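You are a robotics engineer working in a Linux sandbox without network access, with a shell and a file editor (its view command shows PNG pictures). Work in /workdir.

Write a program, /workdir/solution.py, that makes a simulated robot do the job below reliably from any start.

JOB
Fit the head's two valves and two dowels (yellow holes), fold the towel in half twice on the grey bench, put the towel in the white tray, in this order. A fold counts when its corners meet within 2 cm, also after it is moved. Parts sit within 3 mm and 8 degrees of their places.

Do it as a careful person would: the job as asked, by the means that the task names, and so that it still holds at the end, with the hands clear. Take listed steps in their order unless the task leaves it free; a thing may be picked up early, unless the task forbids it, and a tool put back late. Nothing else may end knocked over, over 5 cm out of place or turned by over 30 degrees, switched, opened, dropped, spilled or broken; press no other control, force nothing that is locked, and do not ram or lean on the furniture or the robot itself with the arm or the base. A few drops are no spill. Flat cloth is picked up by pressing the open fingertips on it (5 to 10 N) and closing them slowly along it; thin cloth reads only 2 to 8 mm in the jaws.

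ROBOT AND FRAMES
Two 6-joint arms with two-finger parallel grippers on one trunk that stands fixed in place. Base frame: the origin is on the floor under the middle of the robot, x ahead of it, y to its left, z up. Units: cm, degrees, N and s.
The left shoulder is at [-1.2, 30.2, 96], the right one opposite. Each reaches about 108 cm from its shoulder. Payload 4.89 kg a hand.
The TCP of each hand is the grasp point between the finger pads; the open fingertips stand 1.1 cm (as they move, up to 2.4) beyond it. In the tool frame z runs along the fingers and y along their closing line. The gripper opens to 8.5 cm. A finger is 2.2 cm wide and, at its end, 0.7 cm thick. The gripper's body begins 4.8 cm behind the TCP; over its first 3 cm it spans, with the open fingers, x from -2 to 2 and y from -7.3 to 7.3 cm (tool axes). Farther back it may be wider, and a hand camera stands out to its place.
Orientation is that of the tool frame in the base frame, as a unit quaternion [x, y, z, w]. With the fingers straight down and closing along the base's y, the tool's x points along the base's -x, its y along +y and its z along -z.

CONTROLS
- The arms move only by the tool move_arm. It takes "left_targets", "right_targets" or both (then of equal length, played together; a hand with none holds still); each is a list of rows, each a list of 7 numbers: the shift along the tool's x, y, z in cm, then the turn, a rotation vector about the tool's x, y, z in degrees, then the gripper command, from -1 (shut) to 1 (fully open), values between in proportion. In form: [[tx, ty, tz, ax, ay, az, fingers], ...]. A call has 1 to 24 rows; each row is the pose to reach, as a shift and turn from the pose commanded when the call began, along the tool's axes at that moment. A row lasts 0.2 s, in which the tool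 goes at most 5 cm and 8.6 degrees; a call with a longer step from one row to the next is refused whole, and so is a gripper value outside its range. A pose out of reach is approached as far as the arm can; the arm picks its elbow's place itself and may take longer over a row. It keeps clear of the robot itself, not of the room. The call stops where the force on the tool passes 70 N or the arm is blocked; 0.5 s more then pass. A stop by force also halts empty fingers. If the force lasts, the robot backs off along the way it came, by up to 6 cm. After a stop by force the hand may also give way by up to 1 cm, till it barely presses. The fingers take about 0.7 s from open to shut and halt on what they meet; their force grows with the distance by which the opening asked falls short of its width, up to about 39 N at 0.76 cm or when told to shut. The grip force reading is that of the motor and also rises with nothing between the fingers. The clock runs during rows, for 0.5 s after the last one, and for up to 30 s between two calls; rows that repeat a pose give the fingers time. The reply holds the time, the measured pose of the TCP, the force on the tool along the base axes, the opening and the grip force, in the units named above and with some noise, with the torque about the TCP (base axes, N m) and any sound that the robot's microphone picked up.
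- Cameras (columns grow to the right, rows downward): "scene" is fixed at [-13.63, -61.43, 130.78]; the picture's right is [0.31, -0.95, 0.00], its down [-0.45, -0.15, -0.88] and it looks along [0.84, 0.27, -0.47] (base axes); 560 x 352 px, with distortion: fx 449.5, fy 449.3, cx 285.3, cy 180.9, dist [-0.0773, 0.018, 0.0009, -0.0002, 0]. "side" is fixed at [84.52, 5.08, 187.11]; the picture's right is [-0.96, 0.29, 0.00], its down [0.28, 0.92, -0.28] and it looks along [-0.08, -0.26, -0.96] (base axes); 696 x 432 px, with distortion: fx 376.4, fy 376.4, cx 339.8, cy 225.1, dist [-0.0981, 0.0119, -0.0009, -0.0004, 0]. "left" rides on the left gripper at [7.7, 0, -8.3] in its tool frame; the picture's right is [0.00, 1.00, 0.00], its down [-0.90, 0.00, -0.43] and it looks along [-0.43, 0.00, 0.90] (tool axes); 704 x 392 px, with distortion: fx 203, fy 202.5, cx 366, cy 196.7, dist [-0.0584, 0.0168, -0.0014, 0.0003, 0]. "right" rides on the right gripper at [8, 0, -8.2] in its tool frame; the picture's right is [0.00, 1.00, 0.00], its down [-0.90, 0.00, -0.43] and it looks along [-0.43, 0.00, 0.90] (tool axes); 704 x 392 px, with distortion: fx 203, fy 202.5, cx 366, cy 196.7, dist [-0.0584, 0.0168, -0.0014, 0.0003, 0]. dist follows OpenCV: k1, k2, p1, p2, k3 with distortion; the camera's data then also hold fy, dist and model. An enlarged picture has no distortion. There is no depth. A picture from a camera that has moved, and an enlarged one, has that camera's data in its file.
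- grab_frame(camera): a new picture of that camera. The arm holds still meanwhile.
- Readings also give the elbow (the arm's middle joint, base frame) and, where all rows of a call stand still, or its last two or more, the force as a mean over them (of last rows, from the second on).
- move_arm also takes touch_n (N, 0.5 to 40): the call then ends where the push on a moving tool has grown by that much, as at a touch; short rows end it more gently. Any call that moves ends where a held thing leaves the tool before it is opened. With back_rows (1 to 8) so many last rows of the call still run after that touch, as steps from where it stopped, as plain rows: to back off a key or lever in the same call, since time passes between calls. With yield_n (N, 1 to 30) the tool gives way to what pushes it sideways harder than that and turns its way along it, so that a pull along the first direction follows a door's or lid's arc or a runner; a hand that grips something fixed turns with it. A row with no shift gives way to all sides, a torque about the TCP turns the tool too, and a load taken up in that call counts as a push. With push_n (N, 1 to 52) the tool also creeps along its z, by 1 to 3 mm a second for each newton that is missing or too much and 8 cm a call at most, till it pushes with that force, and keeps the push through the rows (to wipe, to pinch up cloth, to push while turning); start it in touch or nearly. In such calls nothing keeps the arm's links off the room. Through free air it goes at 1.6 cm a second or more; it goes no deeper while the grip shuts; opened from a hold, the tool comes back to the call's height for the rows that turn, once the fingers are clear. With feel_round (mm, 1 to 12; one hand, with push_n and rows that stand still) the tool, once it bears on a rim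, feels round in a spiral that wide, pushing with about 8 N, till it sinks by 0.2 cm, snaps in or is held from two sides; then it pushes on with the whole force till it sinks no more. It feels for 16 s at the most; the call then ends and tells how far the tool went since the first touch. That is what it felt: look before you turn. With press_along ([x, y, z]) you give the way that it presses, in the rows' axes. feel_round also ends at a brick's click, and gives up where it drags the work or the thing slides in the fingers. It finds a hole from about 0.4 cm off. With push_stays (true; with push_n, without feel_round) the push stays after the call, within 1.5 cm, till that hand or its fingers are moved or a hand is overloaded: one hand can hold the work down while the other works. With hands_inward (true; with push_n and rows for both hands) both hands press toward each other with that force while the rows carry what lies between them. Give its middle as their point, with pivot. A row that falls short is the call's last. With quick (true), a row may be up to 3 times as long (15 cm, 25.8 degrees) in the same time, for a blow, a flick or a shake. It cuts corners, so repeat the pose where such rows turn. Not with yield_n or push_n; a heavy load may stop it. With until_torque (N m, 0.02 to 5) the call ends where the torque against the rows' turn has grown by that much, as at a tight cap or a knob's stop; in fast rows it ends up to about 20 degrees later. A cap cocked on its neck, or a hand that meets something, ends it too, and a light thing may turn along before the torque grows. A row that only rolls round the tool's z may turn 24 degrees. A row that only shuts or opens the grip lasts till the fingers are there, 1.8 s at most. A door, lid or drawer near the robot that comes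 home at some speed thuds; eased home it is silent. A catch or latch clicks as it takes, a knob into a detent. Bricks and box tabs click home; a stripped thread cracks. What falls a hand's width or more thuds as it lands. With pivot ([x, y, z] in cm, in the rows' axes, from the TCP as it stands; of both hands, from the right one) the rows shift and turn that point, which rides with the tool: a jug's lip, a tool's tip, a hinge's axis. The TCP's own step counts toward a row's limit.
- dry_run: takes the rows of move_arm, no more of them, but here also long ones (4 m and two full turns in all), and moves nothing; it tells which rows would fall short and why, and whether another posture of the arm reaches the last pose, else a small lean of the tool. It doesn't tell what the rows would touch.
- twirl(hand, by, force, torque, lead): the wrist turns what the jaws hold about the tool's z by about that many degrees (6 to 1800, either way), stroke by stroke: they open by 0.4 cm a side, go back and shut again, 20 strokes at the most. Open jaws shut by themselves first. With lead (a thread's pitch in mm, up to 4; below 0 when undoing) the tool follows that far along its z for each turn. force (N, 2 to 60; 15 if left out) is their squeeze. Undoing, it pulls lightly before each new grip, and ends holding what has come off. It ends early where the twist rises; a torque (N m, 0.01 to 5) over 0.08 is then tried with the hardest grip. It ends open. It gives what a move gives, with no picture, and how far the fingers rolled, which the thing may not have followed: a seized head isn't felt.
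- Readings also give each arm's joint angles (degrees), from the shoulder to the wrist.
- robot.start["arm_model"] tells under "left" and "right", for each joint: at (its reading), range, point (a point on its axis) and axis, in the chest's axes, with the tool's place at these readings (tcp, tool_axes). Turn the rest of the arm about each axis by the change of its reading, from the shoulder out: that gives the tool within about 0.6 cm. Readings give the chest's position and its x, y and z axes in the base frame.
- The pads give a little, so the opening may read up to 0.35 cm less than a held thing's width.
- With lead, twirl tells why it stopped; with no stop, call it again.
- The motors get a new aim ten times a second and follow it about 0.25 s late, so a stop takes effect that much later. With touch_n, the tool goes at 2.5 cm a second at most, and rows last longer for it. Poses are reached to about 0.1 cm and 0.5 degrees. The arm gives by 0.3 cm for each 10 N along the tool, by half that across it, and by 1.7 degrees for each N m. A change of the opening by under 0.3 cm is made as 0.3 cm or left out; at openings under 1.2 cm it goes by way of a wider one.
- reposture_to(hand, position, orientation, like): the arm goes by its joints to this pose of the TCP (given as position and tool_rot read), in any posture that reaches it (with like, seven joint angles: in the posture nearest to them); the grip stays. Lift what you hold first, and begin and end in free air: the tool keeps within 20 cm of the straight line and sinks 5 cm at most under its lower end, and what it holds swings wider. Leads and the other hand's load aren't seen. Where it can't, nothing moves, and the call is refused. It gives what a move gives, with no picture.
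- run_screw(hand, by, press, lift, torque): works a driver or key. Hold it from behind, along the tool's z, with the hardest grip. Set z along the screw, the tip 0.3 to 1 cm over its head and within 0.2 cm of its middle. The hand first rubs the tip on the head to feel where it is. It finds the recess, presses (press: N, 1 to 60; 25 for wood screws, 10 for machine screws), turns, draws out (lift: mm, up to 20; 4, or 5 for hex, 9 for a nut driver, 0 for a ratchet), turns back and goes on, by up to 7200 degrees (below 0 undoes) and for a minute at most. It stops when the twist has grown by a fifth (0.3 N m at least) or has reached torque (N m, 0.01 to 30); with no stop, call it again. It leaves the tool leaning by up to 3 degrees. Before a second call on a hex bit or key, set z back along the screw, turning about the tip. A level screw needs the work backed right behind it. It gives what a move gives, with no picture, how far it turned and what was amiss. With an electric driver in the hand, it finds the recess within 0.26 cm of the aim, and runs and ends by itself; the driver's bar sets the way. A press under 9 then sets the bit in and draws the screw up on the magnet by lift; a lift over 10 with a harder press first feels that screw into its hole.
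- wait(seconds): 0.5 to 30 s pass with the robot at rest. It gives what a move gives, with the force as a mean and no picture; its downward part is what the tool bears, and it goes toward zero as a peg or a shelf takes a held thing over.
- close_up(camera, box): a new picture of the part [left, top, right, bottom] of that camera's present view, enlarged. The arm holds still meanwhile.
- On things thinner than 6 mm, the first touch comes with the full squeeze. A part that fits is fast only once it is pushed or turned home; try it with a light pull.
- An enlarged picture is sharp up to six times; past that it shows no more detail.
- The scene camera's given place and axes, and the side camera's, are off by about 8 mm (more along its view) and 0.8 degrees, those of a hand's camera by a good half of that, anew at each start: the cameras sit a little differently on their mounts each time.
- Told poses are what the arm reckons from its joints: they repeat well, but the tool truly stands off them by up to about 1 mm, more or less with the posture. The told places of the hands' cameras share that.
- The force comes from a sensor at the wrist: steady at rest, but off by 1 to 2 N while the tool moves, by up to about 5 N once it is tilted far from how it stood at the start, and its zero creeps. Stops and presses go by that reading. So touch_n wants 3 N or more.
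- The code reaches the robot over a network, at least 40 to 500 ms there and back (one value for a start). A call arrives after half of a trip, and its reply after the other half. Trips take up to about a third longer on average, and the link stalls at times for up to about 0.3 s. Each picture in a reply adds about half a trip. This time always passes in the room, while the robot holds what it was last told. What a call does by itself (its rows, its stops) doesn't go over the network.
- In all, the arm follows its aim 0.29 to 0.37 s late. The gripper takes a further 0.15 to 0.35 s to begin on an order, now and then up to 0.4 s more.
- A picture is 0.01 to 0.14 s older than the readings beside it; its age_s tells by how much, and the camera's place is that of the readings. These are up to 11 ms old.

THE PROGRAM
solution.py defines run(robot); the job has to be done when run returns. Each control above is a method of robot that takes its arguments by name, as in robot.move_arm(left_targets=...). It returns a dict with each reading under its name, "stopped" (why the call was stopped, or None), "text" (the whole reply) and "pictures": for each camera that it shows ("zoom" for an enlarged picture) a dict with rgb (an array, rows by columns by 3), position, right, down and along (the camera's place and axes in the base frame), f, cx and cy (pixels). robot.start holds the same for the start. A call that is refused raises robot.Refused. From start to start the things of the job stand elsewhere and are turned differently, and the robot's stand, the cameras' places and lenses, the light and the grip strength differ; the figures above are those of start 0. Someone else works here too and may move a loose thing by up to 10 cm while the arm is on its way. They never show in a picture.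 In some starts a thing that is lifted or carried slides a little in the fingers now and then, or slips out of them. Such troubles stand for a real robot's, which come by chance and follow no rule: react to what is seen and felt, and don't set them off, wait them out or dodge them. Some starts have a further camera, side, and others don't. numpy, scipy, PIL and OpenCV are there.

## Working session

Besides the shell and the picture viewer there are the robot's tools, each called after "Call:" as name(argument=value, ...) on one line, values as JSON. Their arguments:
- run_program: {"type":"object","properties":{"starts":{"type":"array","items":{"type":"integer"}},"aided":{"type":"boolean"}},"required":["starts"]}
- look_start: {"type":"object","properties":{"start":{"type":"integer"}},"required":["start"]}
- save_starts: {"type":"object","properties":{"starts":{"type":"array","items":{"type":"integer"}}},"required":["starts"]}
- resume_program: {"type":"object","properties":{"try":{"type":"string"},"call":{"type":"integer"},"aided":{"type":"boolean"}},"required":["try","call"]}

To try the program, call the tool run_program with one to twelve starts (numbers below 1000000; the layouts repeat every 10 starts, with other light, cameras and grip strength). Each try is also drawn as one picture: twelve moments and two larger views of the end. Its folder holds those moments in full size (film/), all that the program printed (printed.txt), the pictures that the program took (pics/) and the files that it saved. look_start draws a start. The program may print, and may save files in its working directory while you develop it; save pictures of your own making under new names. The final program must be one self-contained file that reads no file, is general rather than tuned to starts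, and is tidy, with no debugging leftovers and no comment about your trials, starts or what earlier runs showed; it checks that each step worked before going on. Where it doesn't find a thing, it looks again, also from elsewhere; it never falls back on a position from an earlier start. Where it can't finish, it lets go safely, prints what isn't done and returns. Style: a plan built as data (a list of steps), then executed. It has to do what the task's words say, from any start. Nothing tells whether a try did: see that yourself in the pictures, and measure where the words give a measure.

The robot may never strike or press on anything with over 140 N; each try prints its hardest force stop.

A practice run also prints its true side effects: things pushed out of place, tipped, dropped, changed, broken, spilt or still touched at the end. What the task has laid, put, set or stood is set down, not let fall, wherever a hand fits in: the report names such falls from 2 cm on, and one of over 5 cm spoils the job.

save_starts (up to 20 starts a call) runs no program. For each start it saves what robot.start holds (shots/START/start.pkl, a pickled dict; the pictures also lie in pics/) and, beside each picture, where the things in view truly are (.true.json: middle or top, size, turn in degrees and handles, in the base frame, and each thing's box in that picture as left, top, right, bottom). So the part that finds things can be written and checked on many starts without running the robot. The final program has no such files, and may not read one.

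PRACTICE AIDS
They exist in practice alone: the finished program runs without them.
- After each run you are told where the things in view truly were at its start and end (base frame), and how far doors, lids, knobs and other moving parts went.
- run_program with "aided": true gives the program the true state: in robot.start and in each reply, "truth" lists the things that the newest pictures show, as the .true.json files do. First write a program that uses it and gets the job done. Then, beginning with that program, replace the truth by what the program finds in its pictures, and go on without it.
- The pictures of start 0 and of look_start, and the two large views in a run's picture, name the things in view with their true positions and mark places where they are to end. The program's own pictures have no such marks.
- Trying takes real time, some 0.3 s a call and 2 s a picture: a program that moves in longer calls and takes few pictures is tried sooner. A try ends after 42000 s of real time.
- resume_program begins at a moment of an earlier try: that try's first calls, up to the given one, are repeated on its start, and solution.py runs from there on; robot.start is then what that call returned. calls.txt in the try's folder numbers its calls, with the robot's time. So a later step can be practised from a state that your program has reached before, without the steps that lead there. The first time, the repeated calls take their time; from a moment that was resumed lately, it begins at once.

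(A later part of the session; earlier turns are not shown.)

```bash
cd /workdir && cat src/56_scene.py src/60_fitting.py
```

```text
# ---------------------------------------------------------------- the scene

REST = {LEFT: make_pose((42, 20, 100)), RIGHT: make_pose((50, -50, 105))}
LOOKOUTS = np.array([(58, -52, 104, 15, 0, 0), (66, -64, 100, 0, -18, 90), (88, -64, 100, 12, -18, 90),
                     (88, -38, 104, 12, 0, 0), (74, -22, 106, 10, 5, 0), (74, -52, 104, 0, -10, 0)], float)
RING_VIEWS = ((28, (25, 0), 0, (0, -0.2)), (20, (25, 0), 0, (0.6, -0.3)), (20, (25, 0), 0, (-0.6, -0.3)),
              (20, (5, 15), 70, (0, -0.2)), (20, (5, -15), -70, (0, -0.2)), (19, (-8, 0), 0, (0, -0.45)))
PEGS = [(along, across, 3.8) for along in (-4.8, 4.8) for across in (-1.7, 1.7)]


class Scene:
    """What has been seen of the things on the bench."""

    def __init__(self, rig):
        self.rig, self.head, self.views = rig, None, []
        self.loose, self.fitted, self.in_fingers, self.misses = [], {}, None, 0
        self.towel, self.folds, self.facing, self.spreads = None, None, 180, 0
        rig.obstacles.update(ROOM)

    def held(self):
        """The part in the right hand, where it is now."""
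        return self.in_fingers and self.in_fingers[0].carried(self.in_fingers[1], self.rig.pose(RIGHT))

    def note_held(self, part):
        pose = self.rig.pose(RIGHT)
        self.in_fingers = part and (part, pose)
        spheres = part.spheres() if part else np.zeros((0, 4))
        self.rig.arms[RIGHT].load = np.c_[(spheres[:, :3] - pose[:3]) @ axes_of(pose), spheres[:, 3]]

    def overview(self, pose):
        self.rig.travel(RIGHT, pose, opening=0.0)
        lens = self.rig.lens(RIGHT, pose)
        box = [*(lens.centre - [1.0, 0.9] * lens.focal), *(lens.centre + [1.0, 0.22] * lens.focal)]
        reply = self.rig.call("close_up", camera=RIGHT, box=[max(int(v), 0) for v in box])
        return self.rig.view(RIGHT, reply["pictures"]["zoom"])

    def note_head(self, head):
        self.head = head
        self.rig.obstacles.update(head.boxes())
        for bore, kind in self.fitted.items():
            self.rig.obstacles[bore] = Spheres(self.seated(kind, bore).spheres())

    def seated(self, kind, bore):
        return Part(kind, self.head.mouth(bore) + (kind.length - kind.sunk) * UP, -UP)

    def calibrate(self):
        """Finds the head, and from several views of its rings how the right camera sits on its hand."""
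        rig = self.rig
        pair = next(filter(None, (ring_pair(yellow_rings(self.overview(pose)), 1.0) for pose in LOOKOUTS)), None)
        if pair is None:
            raise Setback("the head's yellow holes are not to be seen")
        holes = np.array([centre for centre, _ in pair])
        middle, views = holes.mean(axis=0), []
        rig.obstacles["head"] = Box(middle - 5 * UP, (26, 26, 10))
        for distance, lean, yaw, off_axis in RING_VIEWS:
            pose = rig.facing(RIGHT, middle, distance, lean, yaw, off_axis)
            if rig.clearance(RIGHT, pose, 0.0) > 1.0:
                rig.travel(RIGHT, pose)
                views.append(rig.zoom(RIGHT, middle, 6.2))
        holes, rig.mounts[RIGHT] = fit_rings(views, holes)
        self.note_head(Head.seen_in([View(view.picture, rig.mounts[RIGHT]) for view in views], holes))

    def follow_head(self):
        """Checks that the head is where it was, and looks for it if it is not. Gives the view that shows it."""
        rig = self.rig
        view = rig.zoom(RIGHT, self.head.middle, 6.2)
        head = self.head.followed(view)
        for pose in [rig.facing(RIGHT, self.head.middle, 30, (0, 0), 0, (0, -0.4)), *LOOKOUTS]:
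            if head:
                break
            pair = ring_pair(yellow_rings(self.overview(pose)), 0.5)
            if pair:
                holes = at_height([centre for centre, _ in pair], self.head.middle[2])
                view = rig.inspect(RIGHT, circle(holes.mean(axis=0), 5.0, 4), 24, -UP)
                head = Head.seen_in([view], holes).followed(view)
        if not head:
            raise Setback("the head is not to be seen")
        self.note_head(head)
        return view

    def look_round(self):
        """Looks over the bench from several sides."""
        if self.head is None:
            self.calibrate()
        self.views = [self.overview(pose) for pose in LOOKOUTS]
        self.follow_head()
        return self.views

    def survey(self):
        """Notes what stands on the bench and is in the arms' way."""
        views = self.blotted(self.look_round(), "head", "pipe")
        block = find_box(views, "block", woodness, BLOCK_SIZE)
        self.rig.obstacles.update(block=block, tray=find_tray(views), towel=find_heap(views))
        edges = Edges(views, block.middle, 0.06)
        fits = [edges.fit_standing(Part(DOWEL, block.middle + block.axes @ peg, -UP), 0.15) for peg in PEGS]
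        self.loose = [part for part, score in sorted(fits, key=lambda fit: -fit[1]) if score > 0.27]

    def blotted(self, views, *names):
        """The right camera's views with these things blotted out."""
        hidden = [self.rig.obstacles[name].corners(0.1) for name in names]
        return [View(view.picture, self.rig.mounts[RIGHT], view.hidden + hidden) for view in views]

    def on_bench(self, kind):
        """The parts of about this kind that the last survey shows on the bench, best first."""
        found = find_parts(self.blotted(self.views, "head", "pipe", "towel", "block", "tray"), kind, BENCH)
        for part, score in found[:4]:
            note("guess", part, score)
        return [part for part, score in found[:4] if score > 0.25]

    def strayed(self, kind):
        """The parts of about this kind that the last survey shows on top of other things."""
        for name, level in (("tray", BENCH + Tray.FLOOR), ("head", DECK), ("block", BENCH + BLOCK_SIZE[2])):
            for part, score in find_parts(self.views, kind, level, self.rig.obstacles[name])[:2]:
                if score > 0.3:
                    yield part

    def avoid_all_but(self, part):
        self.loose = [other for other in self.loose if length(other.middle - part.middle) > 1.5]
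        self.rig.obstacles["loose"] = Spheres(np.vstack([np.zeros((1, 4)), *(other.spheres() for other in self.loose)]))


# ---------------------------------------------------------------- fitting valves and dowels

Hold = namedtuple("Hold", "slant swing depth side")
STEM_SLANT = 55
HOVER = 3.5
FOR_MOVING_ONLY = 10.0
HEAD_SHIFT = 4.0


def width_at(part, hold):
    return 2 * (part.kind.top_radius if hold.depth < part.kind.shank else part.kind.radius)


def jaw_for(part, hold):
    return width_at(part, hold) + 0.75


def stands(part):
    return abs(part.axis[2]) > 0.9


def hold_pose(part, hold):
    """The pose in which the fingers close on a part, and how far they reach past its axis.

    They meet it at a depth under its top and at a slant to its axis, swung about that axis,
    with the camera on the side of its top (1) or of its tip (-1).
    """
    inward = heading(0) if stands(part) else unit(part.axis * part.axis[2] - UP)
    inward = turn(hold.swing * part.axis) @ inward
    cos, sin, _ = heading(hold.slant)
    along, outward = cos * part.axis + sin * inward, hold.side * (cos * inward - sin * part.axis)
    axes = np.c_[outward, cross(along, outward), along]
    place = part.at(hold.depth)
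    floor = min(part.top[2], part.tip[2]) if stands(part) else part.top[2] - part.kind.top_radius
    lowest = place[2] - np.abs(axes[2, :2]) @ [1.1, jaw_for(part, hold) / 2 + 0.68]
    bite = min(0.3, (floor + 0.06 - lowest) / along[2])
    return pose_from(place + bite * along, axes), bite


def holds_for(part):
    """Ways to hold a part, each with its cost."""
    if stands(part) and part.kind in VALVES:
        return [(FOR_MOVING_ONLY + 0.02 * slant + 0.3 * (side > 0), Hold(slant, swing, 6.2, side))
                for slant in (120, 130, 140, 150) for swing in range(0, 360, 15) for side in (1, -1)]
    if stands(part):
        return [(0.04 * slant + 0.3 * (side < 0), Hold(slant, swing, 0.35 - 0.012 * slant, side))
                for slant in (0, 8, 16, 24, 32) for swing in range(0, 360, 15) for side in (1, -1)]
    if part.kind == DOWEL:
        return [(0.05 * abs(swing), Hold(50, swing, 0.0, 1)) for swing in (0, 10, -10)]
    holds = [(0.03 * abs(swing), Hold(STEM_SLANT, swing, part.kind.shank + 1.4, 1)) for swing in (0, 8, -8, 16, -16)]
    for slant, swing, side in itertools.product(range(52, 125, 6), range(-40, 41, 4), (1, -1)):
        cost = FOR_MOVING_ONLY + 0.02 * abs(swing) + 0.01 * abs(slant - 82) + 0.5 * (side < 0)
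        holds += [(cost + 0.2 * farther, Hold(slant, swing, 4.1 - 0.02 * slant + farther, side)) for farther in (0, 1, 2, 3.5)]
        holds += [(cost + 1.0, Hold(slant, swing, at_rim, side)) for at_rim in (-0.4, 0.5)]
    return holds


def best_hold(rig, part):
    """The cheapest hold for which the hand has room, with its cost."""
    arm, things, best = rig.arms[RIGHT], rig.surroundings(RIGHT, ["bench"]), (np.inf, None)
    for cost, hold in sorted(holds_for(part)):
        if cost + 0.3 > best[0]:
            break
        (pose, bite), jaw = hold_pose(part, hold), jaw_for(part, hold)
        if bite < (0.25 if hold.depth < part.kind.shank else 0.15 - 0.6 * abs(heading(hold.slant)[0])):
            continue
        pose = arm.unwound(pose)
        room = min(arm.clearance(shifted(pose, rise * UP), jaw, things) for rise in (0.0, HOVER))
        if room > 0.05 and arm.clearance(pose, jaw, [ROOM["bench"]]) > -0.1:
            best = min(best, (cost + 0.5 / min(room, 1.5) + 0.002 * abs(pose[5]), hold), key=lambda pair: pair[0])
    return best


def bringing(pose, held, goal, spin):
    """The pose at which the held part lies like the goal, with the hand turned by spin about the vertical."""
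    axis = turn(spin * UP) @ held.axis
    change = turn(angle_between(axis, goal.axis) * unit(cross(axis, goal.axis))) @ turn(spin * UP)
    return pose_from(goal.tip + change @ (pose[:3] - held.tip), change @ axes_of(pose))


def measured(views, part, kinds):
    """The part as close views show it, and how well they show it."""
    for blur, slides in ((0.1, (0.0, -0.5, 0.5)), (0.035, (0.0,))):
        edges = Edges(views, part.middle, blur)
        if stands(part):
            fits = [edges.fit_standing(Part(kind, part.top, part.axis), 2 * blur) for kind in kinds]
        else:
            level = part.top[2] - part.kind.top_radius
            fits = [edges.fit_lying(Part(kind, at_height(part.at(slide), level + kind.top_radius), part.axis), 2 * blur)
                    for kind in kinds for slide in slides]
        part, score = max(fits, key=lambda fit: fit[1] + 0.2 * fit[0].kind.top_radius)
    return part, score


def single_out(scene, guesses, kinds):
    """The first of the guessed parts that close views confirm, and those views."""
    for guess in guesses:
        views = []
        for wish in ((0.25, 0.0, -1.0), 0.6 * guess.axis - UP):
            views.append(scene.rig.inspect(RIGHT, guess.spheres()[::2, :3], 24, wish, views))
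        part, score = measured(views, guess, kinds)
        note("close", part, score)
        scene.avoid_all_but(guess)
        if score > 0.36:
            scene.follow_head()
            return part, views
    raise Setback("no part is where one seemed to be")


def check_held(scene):
    """Makes sure that the part is still in the fingers, and sees whether it has slid in them."""
    rig, part = scene.rig, scene.held()
    if rig.opening(RIGHT) < 2 * part.kind.radius - 0.25:
        raise Setback(f"the {part.kind.name} is not in the fingers")
    pose = rig.pose(RIGHT)
    axes, view = axes_of(pose), rig.zoom(RIGHT, part.at(1.0), 2.2)

    def slid(values):
        change = turn(10 * values[3] * axes[:, 1])
        return Part(part.kind, pose[:3] + change @ (part.top - pose[:3]) + axes @ values[:3], change @ part.axis)

    values = np.zeros(4)
    for blur in (0.08, 0.03):
        edges = Edges([view], part.top, blur, (0.0, 1.0, 0.4))
        values, score = climb(lambda v: edges.score(slid(v)) - 0.1 * length(v), values, np.full(4, 2 * blur))
    _, unmoved = climb(lambda v: edges.score(slid([*v, 0.0])) - 3.0 * length(v) ** 2, np.zeros(3), np.full(3, 0.04))
    note("in hand", part, score, unmoved, values, edges.agreement(slid(values)))
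    if score > unmoved + 0.12:
        scene.note_held(slid(values * [1, 0, 1, 1]))
        note("SLID", scene.held())


def pick(scene, part, views, kinds):
    """Takes a part up. Tells whether it can be fitted as it is held."""
    rig = scene.rig
    cost, hold = best_hold(rig, part)
    note("hold", None, cost, hold)
    if hold is None:
        raise Setback(f"the hand has no room at the {part.kind.name}")
    rig.travel(RIGHT, shifted(hold_pose(part, hold)[0], HOVER * UP), opening=jaw_for(part, hold))
    view = rig.zoom(RIGHT, part.at(1.5), 1.5 + 0.3 * part.kind.length)
    seen, _ = measured([view, *views], part, kinds)
    shown = Edges([view], seen.middle, 0.07).agreement(seen)[:2].max()
    note("last", seen, shown)
    if shown < 0.25:
        raise Setback(f"the {part.kind.name} has moved")
    if seen.kind != part.kind:
        return pick(scene, seen, [view, *views], [seen.kind])
    part, (pose, _) = seen, hold_pose(seen, hold)
    rig.move(RIGHT, shifted(pose, 2.5 * UP), pose, step=0.4, touch_n=4)
    if length(rig.pose(RIGHT)[:3] - pose[:3]) > 0.3:
        raise Setback(f"something is in the way at the {part.kind.name}")
    note("down", None, rig.pose(RIGHT) - pose, rig.force(RIGHT))
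    if abs(rig.grip(RIGHT, 0.0) - width_at(part, hold)) > 0.3:
        note("missed", None, rig.opening(RIGHT))
        rig.grip(RIGHT, jaw_for(part, hold))
        raise Setback(f"the fingers missed the {part.kind.name}")
    pose = rig.pose(RIGHT)
    between_pads = np.eye(3) - np.outer(*[axes_of(pose)[:, 1]] * 2)
    scene.note_held(Part(part.kind, pose[:3] + between_pads @ (part.top - pose[:3]), between_pads @ part.axis))
    rig.shift(RIGHT, HOVER * UP, step=0.4)
    check_held(scene)
    return hold.slant == STEM_SLANT


def let_go(scene, away):
    """Opens the fingers a little, higher up if something hinders them, and takes them away."""
    rig = scene.rig
    wide = rig.opening(RIGHT) + 0.8
    if rig.grip(RIGHT, wide) < wide - 0.25:
        rig.shift(RIGHT, 0.3 * UP)
        rig.grip(RIGHT, wide + 0.3)
    note("let go", None, wide, rig.opening(RIGHT), rig.force(RIGHT))
    scene.note_held(None)
    clear = shifted(rig.pose(RIGHT), away)
    if rig.move(RIGHT, clear, step=0.4):
        rig.move(RIGHT, clear, step=0.4)


def free_place(scene):
    """Where and how the held part can be laid so that the hand can take it as it has to for fitting."""
    rig, arm, held = scene.rig, scene.rig.arms[RIGHT], scene.held()
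    things = rig.surroundings(RIGHT, ["bench"])
    places = at_height(Chart(BENCH_LOW + 9, BENCH_HIGH - 9, 1 / 3).places.reshape(-1, 2), BENCH + 1)
    rooms = np.min([thing.distance(places) for thing in things], axis=0)
    safety = 5 * np.minimum(rooms, 10.0) + 2 * np.minimum(places[:, 0] - BENCH_LOW[0], 20.0)
    order = np.argsort(np.linalg.norm(places - held.middle, axis=1) - safety)
    spins = sorted(range(-180, 180, 30), key=abs)
    for needed, k, spin in itertools.product((1.8, 0.7), order[rooms[order] > 5.0], spins):
        yaw = bearing(held.axis + 0.3 * held.axis[2] * rig.tool(RIGHT)[1][:, 2]) + spin
        goal, *rolled = [Part.lying(held.kind, places[k] - held.kind.length / 2 * heading(yaw + roll), yaw + roll)
                         for roll in (0, -12, 12)]
        poses = [bringing(rig.pose(RIGHT), held, goal, spin)]
        poses += [hold_pose(part, Hold(STEM_SLANT, 0, part.kind.shank + 1.4, 1))[0] for part in rolled]
        if all(arm.clearance(arm.unwound(shifted(pose, rise * UP)), rig.opening(RIGHT) + 0.8, things) > needed
               for pose in poses for rise in (0.0, HOVER + 1)):
            return goal, poses[0]
    raise Setback(f"there is no free place for the {held.kind.name}")


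def lay_aside(scene):
    rig = scene.rig
    goal, pose = free_place(scene)
    rig.travel(RIGHT, shifted(pose, HOVER * UP))
    check_held(scene)
    rig.move(RIGHT, bringing(rig.pose(RIGHT), scene.held(), goal, 0.0), step=0.3, touch_n=4)
    note("laid", goal, rig.pose(RIGHT) - pose)
    let_go(scene, HOVER * UP)
    return goal


def upright_over(scene, bore, spin=0.0):
    """The pose at which the held part stands with its tip at the mouth of a bore."""
    held = scene.held()
    goal = Part(held.kind, scene.head.mouth(bore) + held.kind.length * UP, -UP)
    return scene.rig.arms[RIGHT].unwound(bringing(scene.rig.pose(RIGHT), held, goal, spin))


def lookout_for(scene, bore, rise):
    """A pose with the held part upright near its bore and the yellow holes in view."""
    rig = scene.rig
    outward = unit(at_height(scene.head.mouth(bore) - scene.head.middle, 0.0))
    rings = np.vstack([circle(hole, RING_RADIUS + 0.3, 12) for hole in scene.head.holes])
    wished, choices = 1.0 if scene.held().kind in VALVES else -0.5, []
    for spin in range(-180, 180, 10):
        pose = upright_over(scene, bore, spin)
        if min(rig.clearance(RIGHT, pose + [0, 0, -2, 0, 0, turned], 1.5, ["head", "pipe", *scene.fitted])
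               for turned in (-6, 6)) < 1.5:
            continue
        camera_side = unit(at_height(axes_of(pose)[:, 0], 0.0))
        for aside in (0.0, -4.5, 4.5):
            lookout = shifted(pose, rise + 1.5 * UP - 4.5 * camera_side + aside * cross(UP, camera_side))
            cost = abs(camera_side @ outward - wished) + 0.003 * abs(pose[5]) - 0.03 * lookout[0]
            choices.append((cost - 3.0 * rig.share_seen(RIGHT, lookout, rings), lookout))
    return rig.first_free(RIGHT, choices, 1.5, 1.0)


def approach(scene, bore, rise):
    """Brings the held part upright near its bore, anew if the head is no longer where it was."""
    rig = scene.rig
    for _ in range(3):
        lookout = lookout_for(scene, bore, rise)
        rig.travel(RIGHT, lookout)
        scene.follow_head()
        note("lookout", None, lookout, length(rig.pose(RIGHT)[:3] - lookout[:3]))
        check_held(scene)
        if length(rig.pose(RIGHT)[:3] - lookout[:3]) < 1.0:
            return
    raise Setback("the head's yellow holes do not show past the hand")


def find_bore(rig, pose, depth, push):
    """Feels for a bore's mouth with the held part's tip, round the pose at which it should be there."""
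    down = [float(v) for v in -rig.tool(RIGHT)[1][2]]
    for attempt, width in enumerate((3, 3, 3, 4, 6)):
        aim = shifted(pose, 0.1 * bool(attempt) * heading(120 * attempt))
        rig.move(RIGHT, shifted(aim, 0.3 * UP), step=0.3)
        rig.move(RIGHT, shifted(aim, -1.5 * depth * UP), step=0.12, touch_n=4)
        note("touch", None, rig.pose(RIGHT) - pose, rig.force(RIGHT))
        for manner in ({"yield_n": 2}, {"feel_round": width}, {"yield_n": 2}):
            if rig.pose(RIGHT)[2] > pose[2] - depth:
                rig.stand(RIGHT, 8, press_along=down, push_n=push, **manner)
                note("felt", None, rig.pose(RIGHT) - pose, rig.force(RIGHT))
        if rig.pose(RIGHT)[2] < pose[2] - depth:
            return True
        rig.shift(RIGHT, (pose[2] + 0.3 - rig.pose(RIGHT)[2]) * UP, step=0.3)
    return False


def insert(scene, bore):
    """Sets the held part into its bore and lets go of it."""
    rig, kind = scene.rig, scene.held().kind
    rise = (DECK + 2.0 - scene.head.mouth(bore)[2]) * UP
    approach(scene, bore, rise)
    pose = upright_over(scene, bore)
    if rig.move(RIGHT, shifted(pose, rise), step=1.5) or rig.move(RIGHT, shifted(pose, 0.6 * UP), step=0.5, touch_n=4):
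        raise Setback(f"the {kind.name} did not get to its bore")
    if not find_bore(rig, pose, *((0.9, 7) if kind in VALVES else (0.3, 16))):
        rig.move(RIGHT, shifted(pose, rise), step=0.5)
        raise Setback(f"the {kind.name} did not find its bore")
    if rig.pose(RIGHT)[2] < pose[2] - 1.4:
        rig.shift(RIGHT, (pose[2] - 1.25 - rig.pose(RIGHT)[2]) * UP, step=0.2)
    let_go(scene, -5.0 * axes_of(pose)[:, 2] - 0.2 * UP)
    rig.shift(RIGHT, 3.0 * UP)
    scene.fitted[bore] = kind
    scene.note_head(scene.head)


def draw_head_aside(scene, wish):
    """Draws the head a little in about the wished way, with the shut fingertips in its chamber."""
    rig, head = scene.rig, scene.head
    rim = np.vstack([at_height(points, BENCH + 1) for box in head.boxes().values() for points, _ in box.edges(None)])

    def merit(way):
        moved = rim + HEAD_SHIFT * way
        gaps = [moved[:, 0] - BENCH_LOW[0], *(rig.obstacles[name].distance(moved) for name in ("tray", "block"))]
        return min(np.min(gaps), 0.0) + 2 * way @ unit(wish)

    way = max((heading(angle) for angle in range(0, 360, 15)), key=merit)
    rig.travel(RIGHT, make_pose(head.middle + 4.0 * UP, yaw=wrap(2 * bearing(way)) / 2), opening=0.0)
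    if not rig.shift(RIGHT, -4.7 * UP, step=0.4, touch_n=5):
        rig.shift(RIGHT, (HEAD_SHIFT + 1.4) * way, step=0.4, touch_n=25)
    note("drawn", None, way, rig.pose(RIGHT), rig.force(RIGHT))
    rig.move(RIGHT, *(shifted(rig.pose(RIGHT), rise * UP - 0.7 * way) for rise in (0.0, 6.0)), step=0.7)


def set_valve(scene):
    kinds = [kind for kind in VALVES if kind not in scene.fitted.values()]
    if scene.held():
        guesses = [lay_aside(scene)]
    else:
        if scene.misses in (2, 4):
            scene.follow_head()
            from_block = heading(bearing(scene.head.middle - scene.rig.obstacles["block"].middle))
            draw_head_aside(scene, from_block + 0.75 * heading(90))
        scene.survey()
        scene.misses += 1
        on_bench = scene.on_bench(kinds[-1])
        scene.loose += on_bench[:len(kinds)]
        guesses = itertools.chain(on_bench, scene.strayed(kinds[-1]))
    for _ in range(3):
        fittable = pick(scene, *single_out(scene, guesses, kinds), kinds)
        scene.misses = 0
        if fittable:
            return insert(scene, "big guide" if scene.held().kind == BIG_VALVE else "small guide")
        guesses = [lay_aside(scene)]
    raise Setback("the valve cannot be held as it has to be")


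def set_dowel(scene):
    if not scene.held():
        scene.survey()
        guesses = scene.loose or itertools.chain(scene.on_bench(DOWEL), scene.strayed(DOWEL))
        pick(scene, *single_out(scene, guesses, [DOWEL]), [DOWEL])
    insert(scene, next(bore for bore in ("first hole", "second hole") if bore not in scene.fitted))


def shows_seated(scene, bore):
    """Whether a close view from some side shows the rim of the part in this bore where it belongs, and no black port."""
    for aside in (0.0, 0.3, -0.3):
        scene.rig.inspect(RIGHT, circle(scene.head.middle, 4.5, 4), 22, (0.0, aside, -1.0))
        view = scene.follow_head()
        part, shade = scene.seated(scene.fitted[bore], bore), view.smooth(1.0)[..., 1]
        face = np.percentile(view.sample(shade, circle(part.top, [0.1, 0.3, 0.5, 0.7, 0.85])), 10)
        deck = np.median(view.sample(shade, circle(scene.head.middle, [3.3, 3.6])))
        note("seat", part, Edges([view], part.top, 0.04).agreement(part), face / deck, aside)
        rim_shows = Edges([view], part.top, 0.04).agreement(part)[1] > 0.3
        if part.kind == DOWEL or rim_shows and face > 0.07 * deck:
            return rim_shows
    return False


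def straighten(scene, bore):
    """Sets a dowel that leans in its hole upright, by shutting the fingers on it from two sides in turn."""
    rig = scene.rig
    for yaw in (-45, 45):
        above = make_pose(scene.head.mouth(bore) + 4.5 * UP, yaw=yaw)
        rig.travel(RIGHT, above, opening=2.8)
        if not rig.move(RIGHT, shifted(above, -4.1 * UP), step=0.4, touch_n=4):
            rig.grip(RIGHT, 0.0, rows=3)
            note("straighten", None, rig.opening(RIGHT), rig.pose(RIGHT) - above, rig.force(RIGHT))
            rig.stand(RIGHT, 6, push_n=12)
            note("straighten", None, rig.opening(RIGHT), rig.pose(RIGHT) - above, rig.force(RIGHT))
            rig.grip(RIGHT, 2.8)
        rig.move(RIGHT, above, step=1.0)


def press_home(scene):
    """Presses on the part last set in with the shut fingertips, and checks that it is down at its place."""
    rig, (bore, kind) = scene.rig, list(scene.fitted.items())[-1]
    forces = (8,) if kind in VALVES else (15, 30, 51)
    if kind == DOWEL and not shows_seated(scene, bore):
        straighten(scene, bore)
    if not shows_seated(scene, bore):
        forces = (5,) + forces
    top = scene.seated(kind, bore).top
    if kind in VALVES:
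        top = top + 0.2 * unit(at_height(scene.head.middle - top, 0.0))
    above = make_pose(at_height(top, DECK + 4.5), yaw=wrap(2 * bearing(scene.head.middle - top) + 180) / 2)
    rig.travel(RIGHT, above, opening=0.0)
    rig.move(RIGHT, np.r_[top - 0.5 * UP, above[3:]], step=0.25, touch_n=4)
    for force in (*forces, 3):
        if -0.3 < rig.pose(RIGHT)[2] - top[2] < 0.75:
            rig.stand(RIGHT, 9, push_n=force, yield_n=2)
        note("pressed", None, rig.pose(RIGHT)[2] - top[2], rig.force(RIGHT))
    proud = rig.pose(RIGHT)[2] - top[2]
    rig.move(RIGHT, above, step=1.0)
    if abs(proud) > 0.2 or not shows_seated(scene, bore):
        before = scene.head.middle
        if shows_seated(scene, bore) and 0 < proud < 0.75 or length(scene.head.middle - before) > 0.3:
            raise Setback(f"the {kind.name} is not yet home")
        del scene.fitted[bore], rig.obstacles[bore]
        raise Undone(f"the {kind.name} is not in its bore")


def back_off(scene):
    """Gets the right hand clear of the work after a setback."""
    rig, held = scene.rig, scene.held()
    rig.stand(RIGHT, 3)
    if held and rig.opening(RIGHT) < 2 * held.kind.radius - 0.25:
        scene.note_held(None)
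    for _ in range(4):
        if rig.clearance(RIGHT, rig.pose(RIGHT), rig.opening(RIGHT), ["side wall", "door"]) < 1.5:
            rig.shift(RIGHT, 2.5 * UP, step=0.5)
```

```bash
cd /workdir && cat src/90_plan.py src/10_geometry.py; cat dev/e48.py dev/e36.py dev/ed.py build.sh
```

```text
# ---------------------------------------------------------------- the plan

Step = namedtuple("Step", "name action recovery tries")
PLAN = [Step("set the first valve into its guide", set_valve, back_off, 9),
        Step("press the first valve home", press_home, back_off, 5),
        Step("set the second valve into its guide", set_valve, back_off, 9),
        Step("press the second valve home", press_home, back_off, 5),
        Step("set the first dowel into its hole", set_dowel, back_off, 6),
        Step("press the first dowel home", press_home, back_off, 5),
        Step("set the second dowel into its hole", set_dowel, back_off, 6),
        Step("press the second dowel home", press_home, back_off, 5),
        Step("make room for the towel", clear_lane, back_off, 3),
        Step("spread the towel", spread, put_towel_down, 30),
        Step("fold the towel in half", functools.partial(fold, folds=0), put_towel_down, 14),
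        Step("fold the towel in half again", functools.partial(fold, folds=1), put_towel_down, 10),
        Step("put the towel in the tray", stow, stop_towing, 7)]


def attempt(scene, name, action):
    """Runs an action, and gives what went wrong in it, or None."""
    try:
        action(scene)
    except (Setback, scene.rig.robot.Refused, ValueError, LookupError, cv2.error) as setback:
        print(f"{name}: {setback}")
        note("SETBACK", None, repr(setback), trace(setback))
        return setback
    return None


def execute(scene, plan):
    """Goes through the steps, again where one fails and back where one is undone. Gives those that are not done."""
    index, tries = 0, [step.tries for step in plan]
    while index < len(plan) and tries[index] > 0:
        step = plan[index]
        tries[index] -= 1
        note("STEP " + step.name)
        setback = attempt(scene, step.name, step.action)
        if setback is None:
            index += 1
            continue
        index -= isinstance(setback, Undone)
        for _ in range(3):
            if attempt(scene, "get clear", step.recovery) is None:
                break
    return plan[index:]


def rest(scene):
    """Lays down a part that is still in the fingers, and takes the hands away from the bench."""
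    if scene.held():
        lay_aside(scene)
    for hand, pose in REST.items():
        scene.rig.travel(hand, pose)


def run(robot):
    scene = Scene(Rig(robot))
    attempt(scene, "take the left hand aside", lambda scene: scene.rig.travel(LEFT, REST[LEFT]))
    left_over = execute(scene, PLAN)
    attempt(scene, "clear the hands", rest)
    for step in left_over:
        print("not done:", step.name)
"""Fits two valves and two dowels into a cylinder head, folds a towel twice and lays it in a tray.

Units are cm, degrees and N. A pose is [x, y, z, lean_x, lean_y, yaw]: the place of the shut
fingertips, how far the fingers point from straight down toward +x and +y, and their roll.
"""
import functools
import itertools
from collections import namedtuple

import cv2
import numpy as np
from scipy import ndimage
from scipy.optimize import least_squares, minimize
from scipy.spatial.transform import Rotation

# ---------------------------------------------------------------- geometry

LEFT, RIGHT = "left", "right"
UP = np.array([0.0, 0.0, 1.0])
FINGERS_DOWN = np.diag([-1.0, 1.0, -1.0])
CUBE = np.array(list(itertools.product((-1.0, 1.0), repeat=3)))
TIP = 2.4
FULL_OPENING = 8.53


class Setback(Exception):
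    """A step did not work out."""


class Undone(Setback):
    """What the step before has done no longer holds."""


def unit(v):
    v = np.asarray(v, float)
    return v / max(np.linalg.norm(v), 1e-9)


def length(v):
    return float(np.linalg.norm(v))


def cross(a, b):
    return np.array([a[1] * b[2] - a[2] * b[1], a[2] * b[0] - a[0] * b[2], a[0] * b[1] - a[1] * b[0]])


def wrap(angle):
    return (angle + 180.0) % 360.0 - 180.0


def bearing(v):
    return float(np.degrees(np.arctan2(v[1], v[0])))


def heading(angle):
    return np.array([np.cos(np.radians(angle)), np.sin(np.radians(angle)), 0.0])


def turn(rotation_vector):
    return cv2.Rodrigues(np.radians(np.asarray(rotation_vector, float)))[0]


def turn_of(matrix):
    return Rotation.from_matrix(matrix).as_rotvec(degrees=True)


def angle_between(a, b):
    return float(np.degrees(np.arctan2(length(cross(a, b)), np.dot(a, b))))


def at_height(points, z):
    points = np.asarray(points, float)[..., :2]
    return np.concatenate([points, np.full(points.shape[:-1] + (1,), float(z))], axis=-1)


def make_pose(place, lean=(0.0, 0.0), yaw=0.0):
    return np.array([*place, *lean[:2], yaw], float)


def shifted(pose, shift):
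    return np.r_[pose[:3] + shift, pose[3:]]


def axes_of(pose):
    return turn([pose[4], -pose[3], 0.0]) @ turn([0.0, 0.0, pose[5]]) @ FINGERS_DOWN


def pose_from(place, axes):
    along = axes[:, 2]
    lean = unit(along[:2]) * np.degrees(np.arctan2(length(along[:2]), -along[2]))
    upright = turn([-lean[1], lean[0], 0.0]) @ axes
    return make_pose(place, lean, bearing(-upright[:, 0]))


def between(start, end, step, angle):
    """The poses after start up to end, at most step cm and angle degrees apart."""
    change = end - start
    count = max(length(change[:3]) / step, 1.2 * length(change[3:]) / angle, 1.0)
    return np.linspace(start, end, int(np.ceil(count)) + 1)[1:]


def climb(score, start, steps, rounds=200):
    """The values near start at which the score is highest, and that score."""
    start, steps = np.asarray(start, float), np.asarray(steps, float)
    simplex = np.vstack([np.zeros(len(start)), np.eye(len(start))])
    fit = minimize(lambda v: -score(start + v * steps), simplex[0], method="Nelder-Mead",
                   options={"initial_simplex": simplex, "xatol": 0.03, "fatol": np.inf, "maxfev": rounds})
    return start + fit.x * steps, -fit.fun


def tip_retreat(opening):
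    """How far the fingertips stand behind their shut place at this opening."""
    return 5.7 - np.sqrt(5.7 ** 2 - (opening / 2 - 0.6) ** 2)


# resume fitting with free hands: append FITTED,FIRST,LAST
def run(robot):
    rig=setup(robot); rig.obstacles={}; scene=Scene(rig)
    scene.fitted=FITTED
    execute(scene,few(PLAN[FIRST:LAST],*[3]*8))
PLAN=PLAN[:9]+few(PLAN[9:],12,4,3,2)
def sub(f,a,b):
    f='/workdir/'+('' if '/' in f else 'src/')+f; s=open(f).read(); assert a in s,(f,a); open(f,'w').write(s.replace(a,b,1))
def swap(f,start,end,b):
    f='/workdir/'+('' if '/' in f else 'src/')+f; s=open(f).read(); i=s.index(start); j=s.index(end,i+1) if end else len(s); open(f,'w').write(s[:i]+b+s[j:])
#!/bin/sh
# build.sh        -> final program;  build.sh eN -> experiment with hooks
cd /workdir
if [ -z "$1" ]; then cat src/*.py > solution.py; else cat src/*.py dev/dbg.py dev/common.py dev/$1.py > solution.py; fi
python3 -m py_compile solution.py
```

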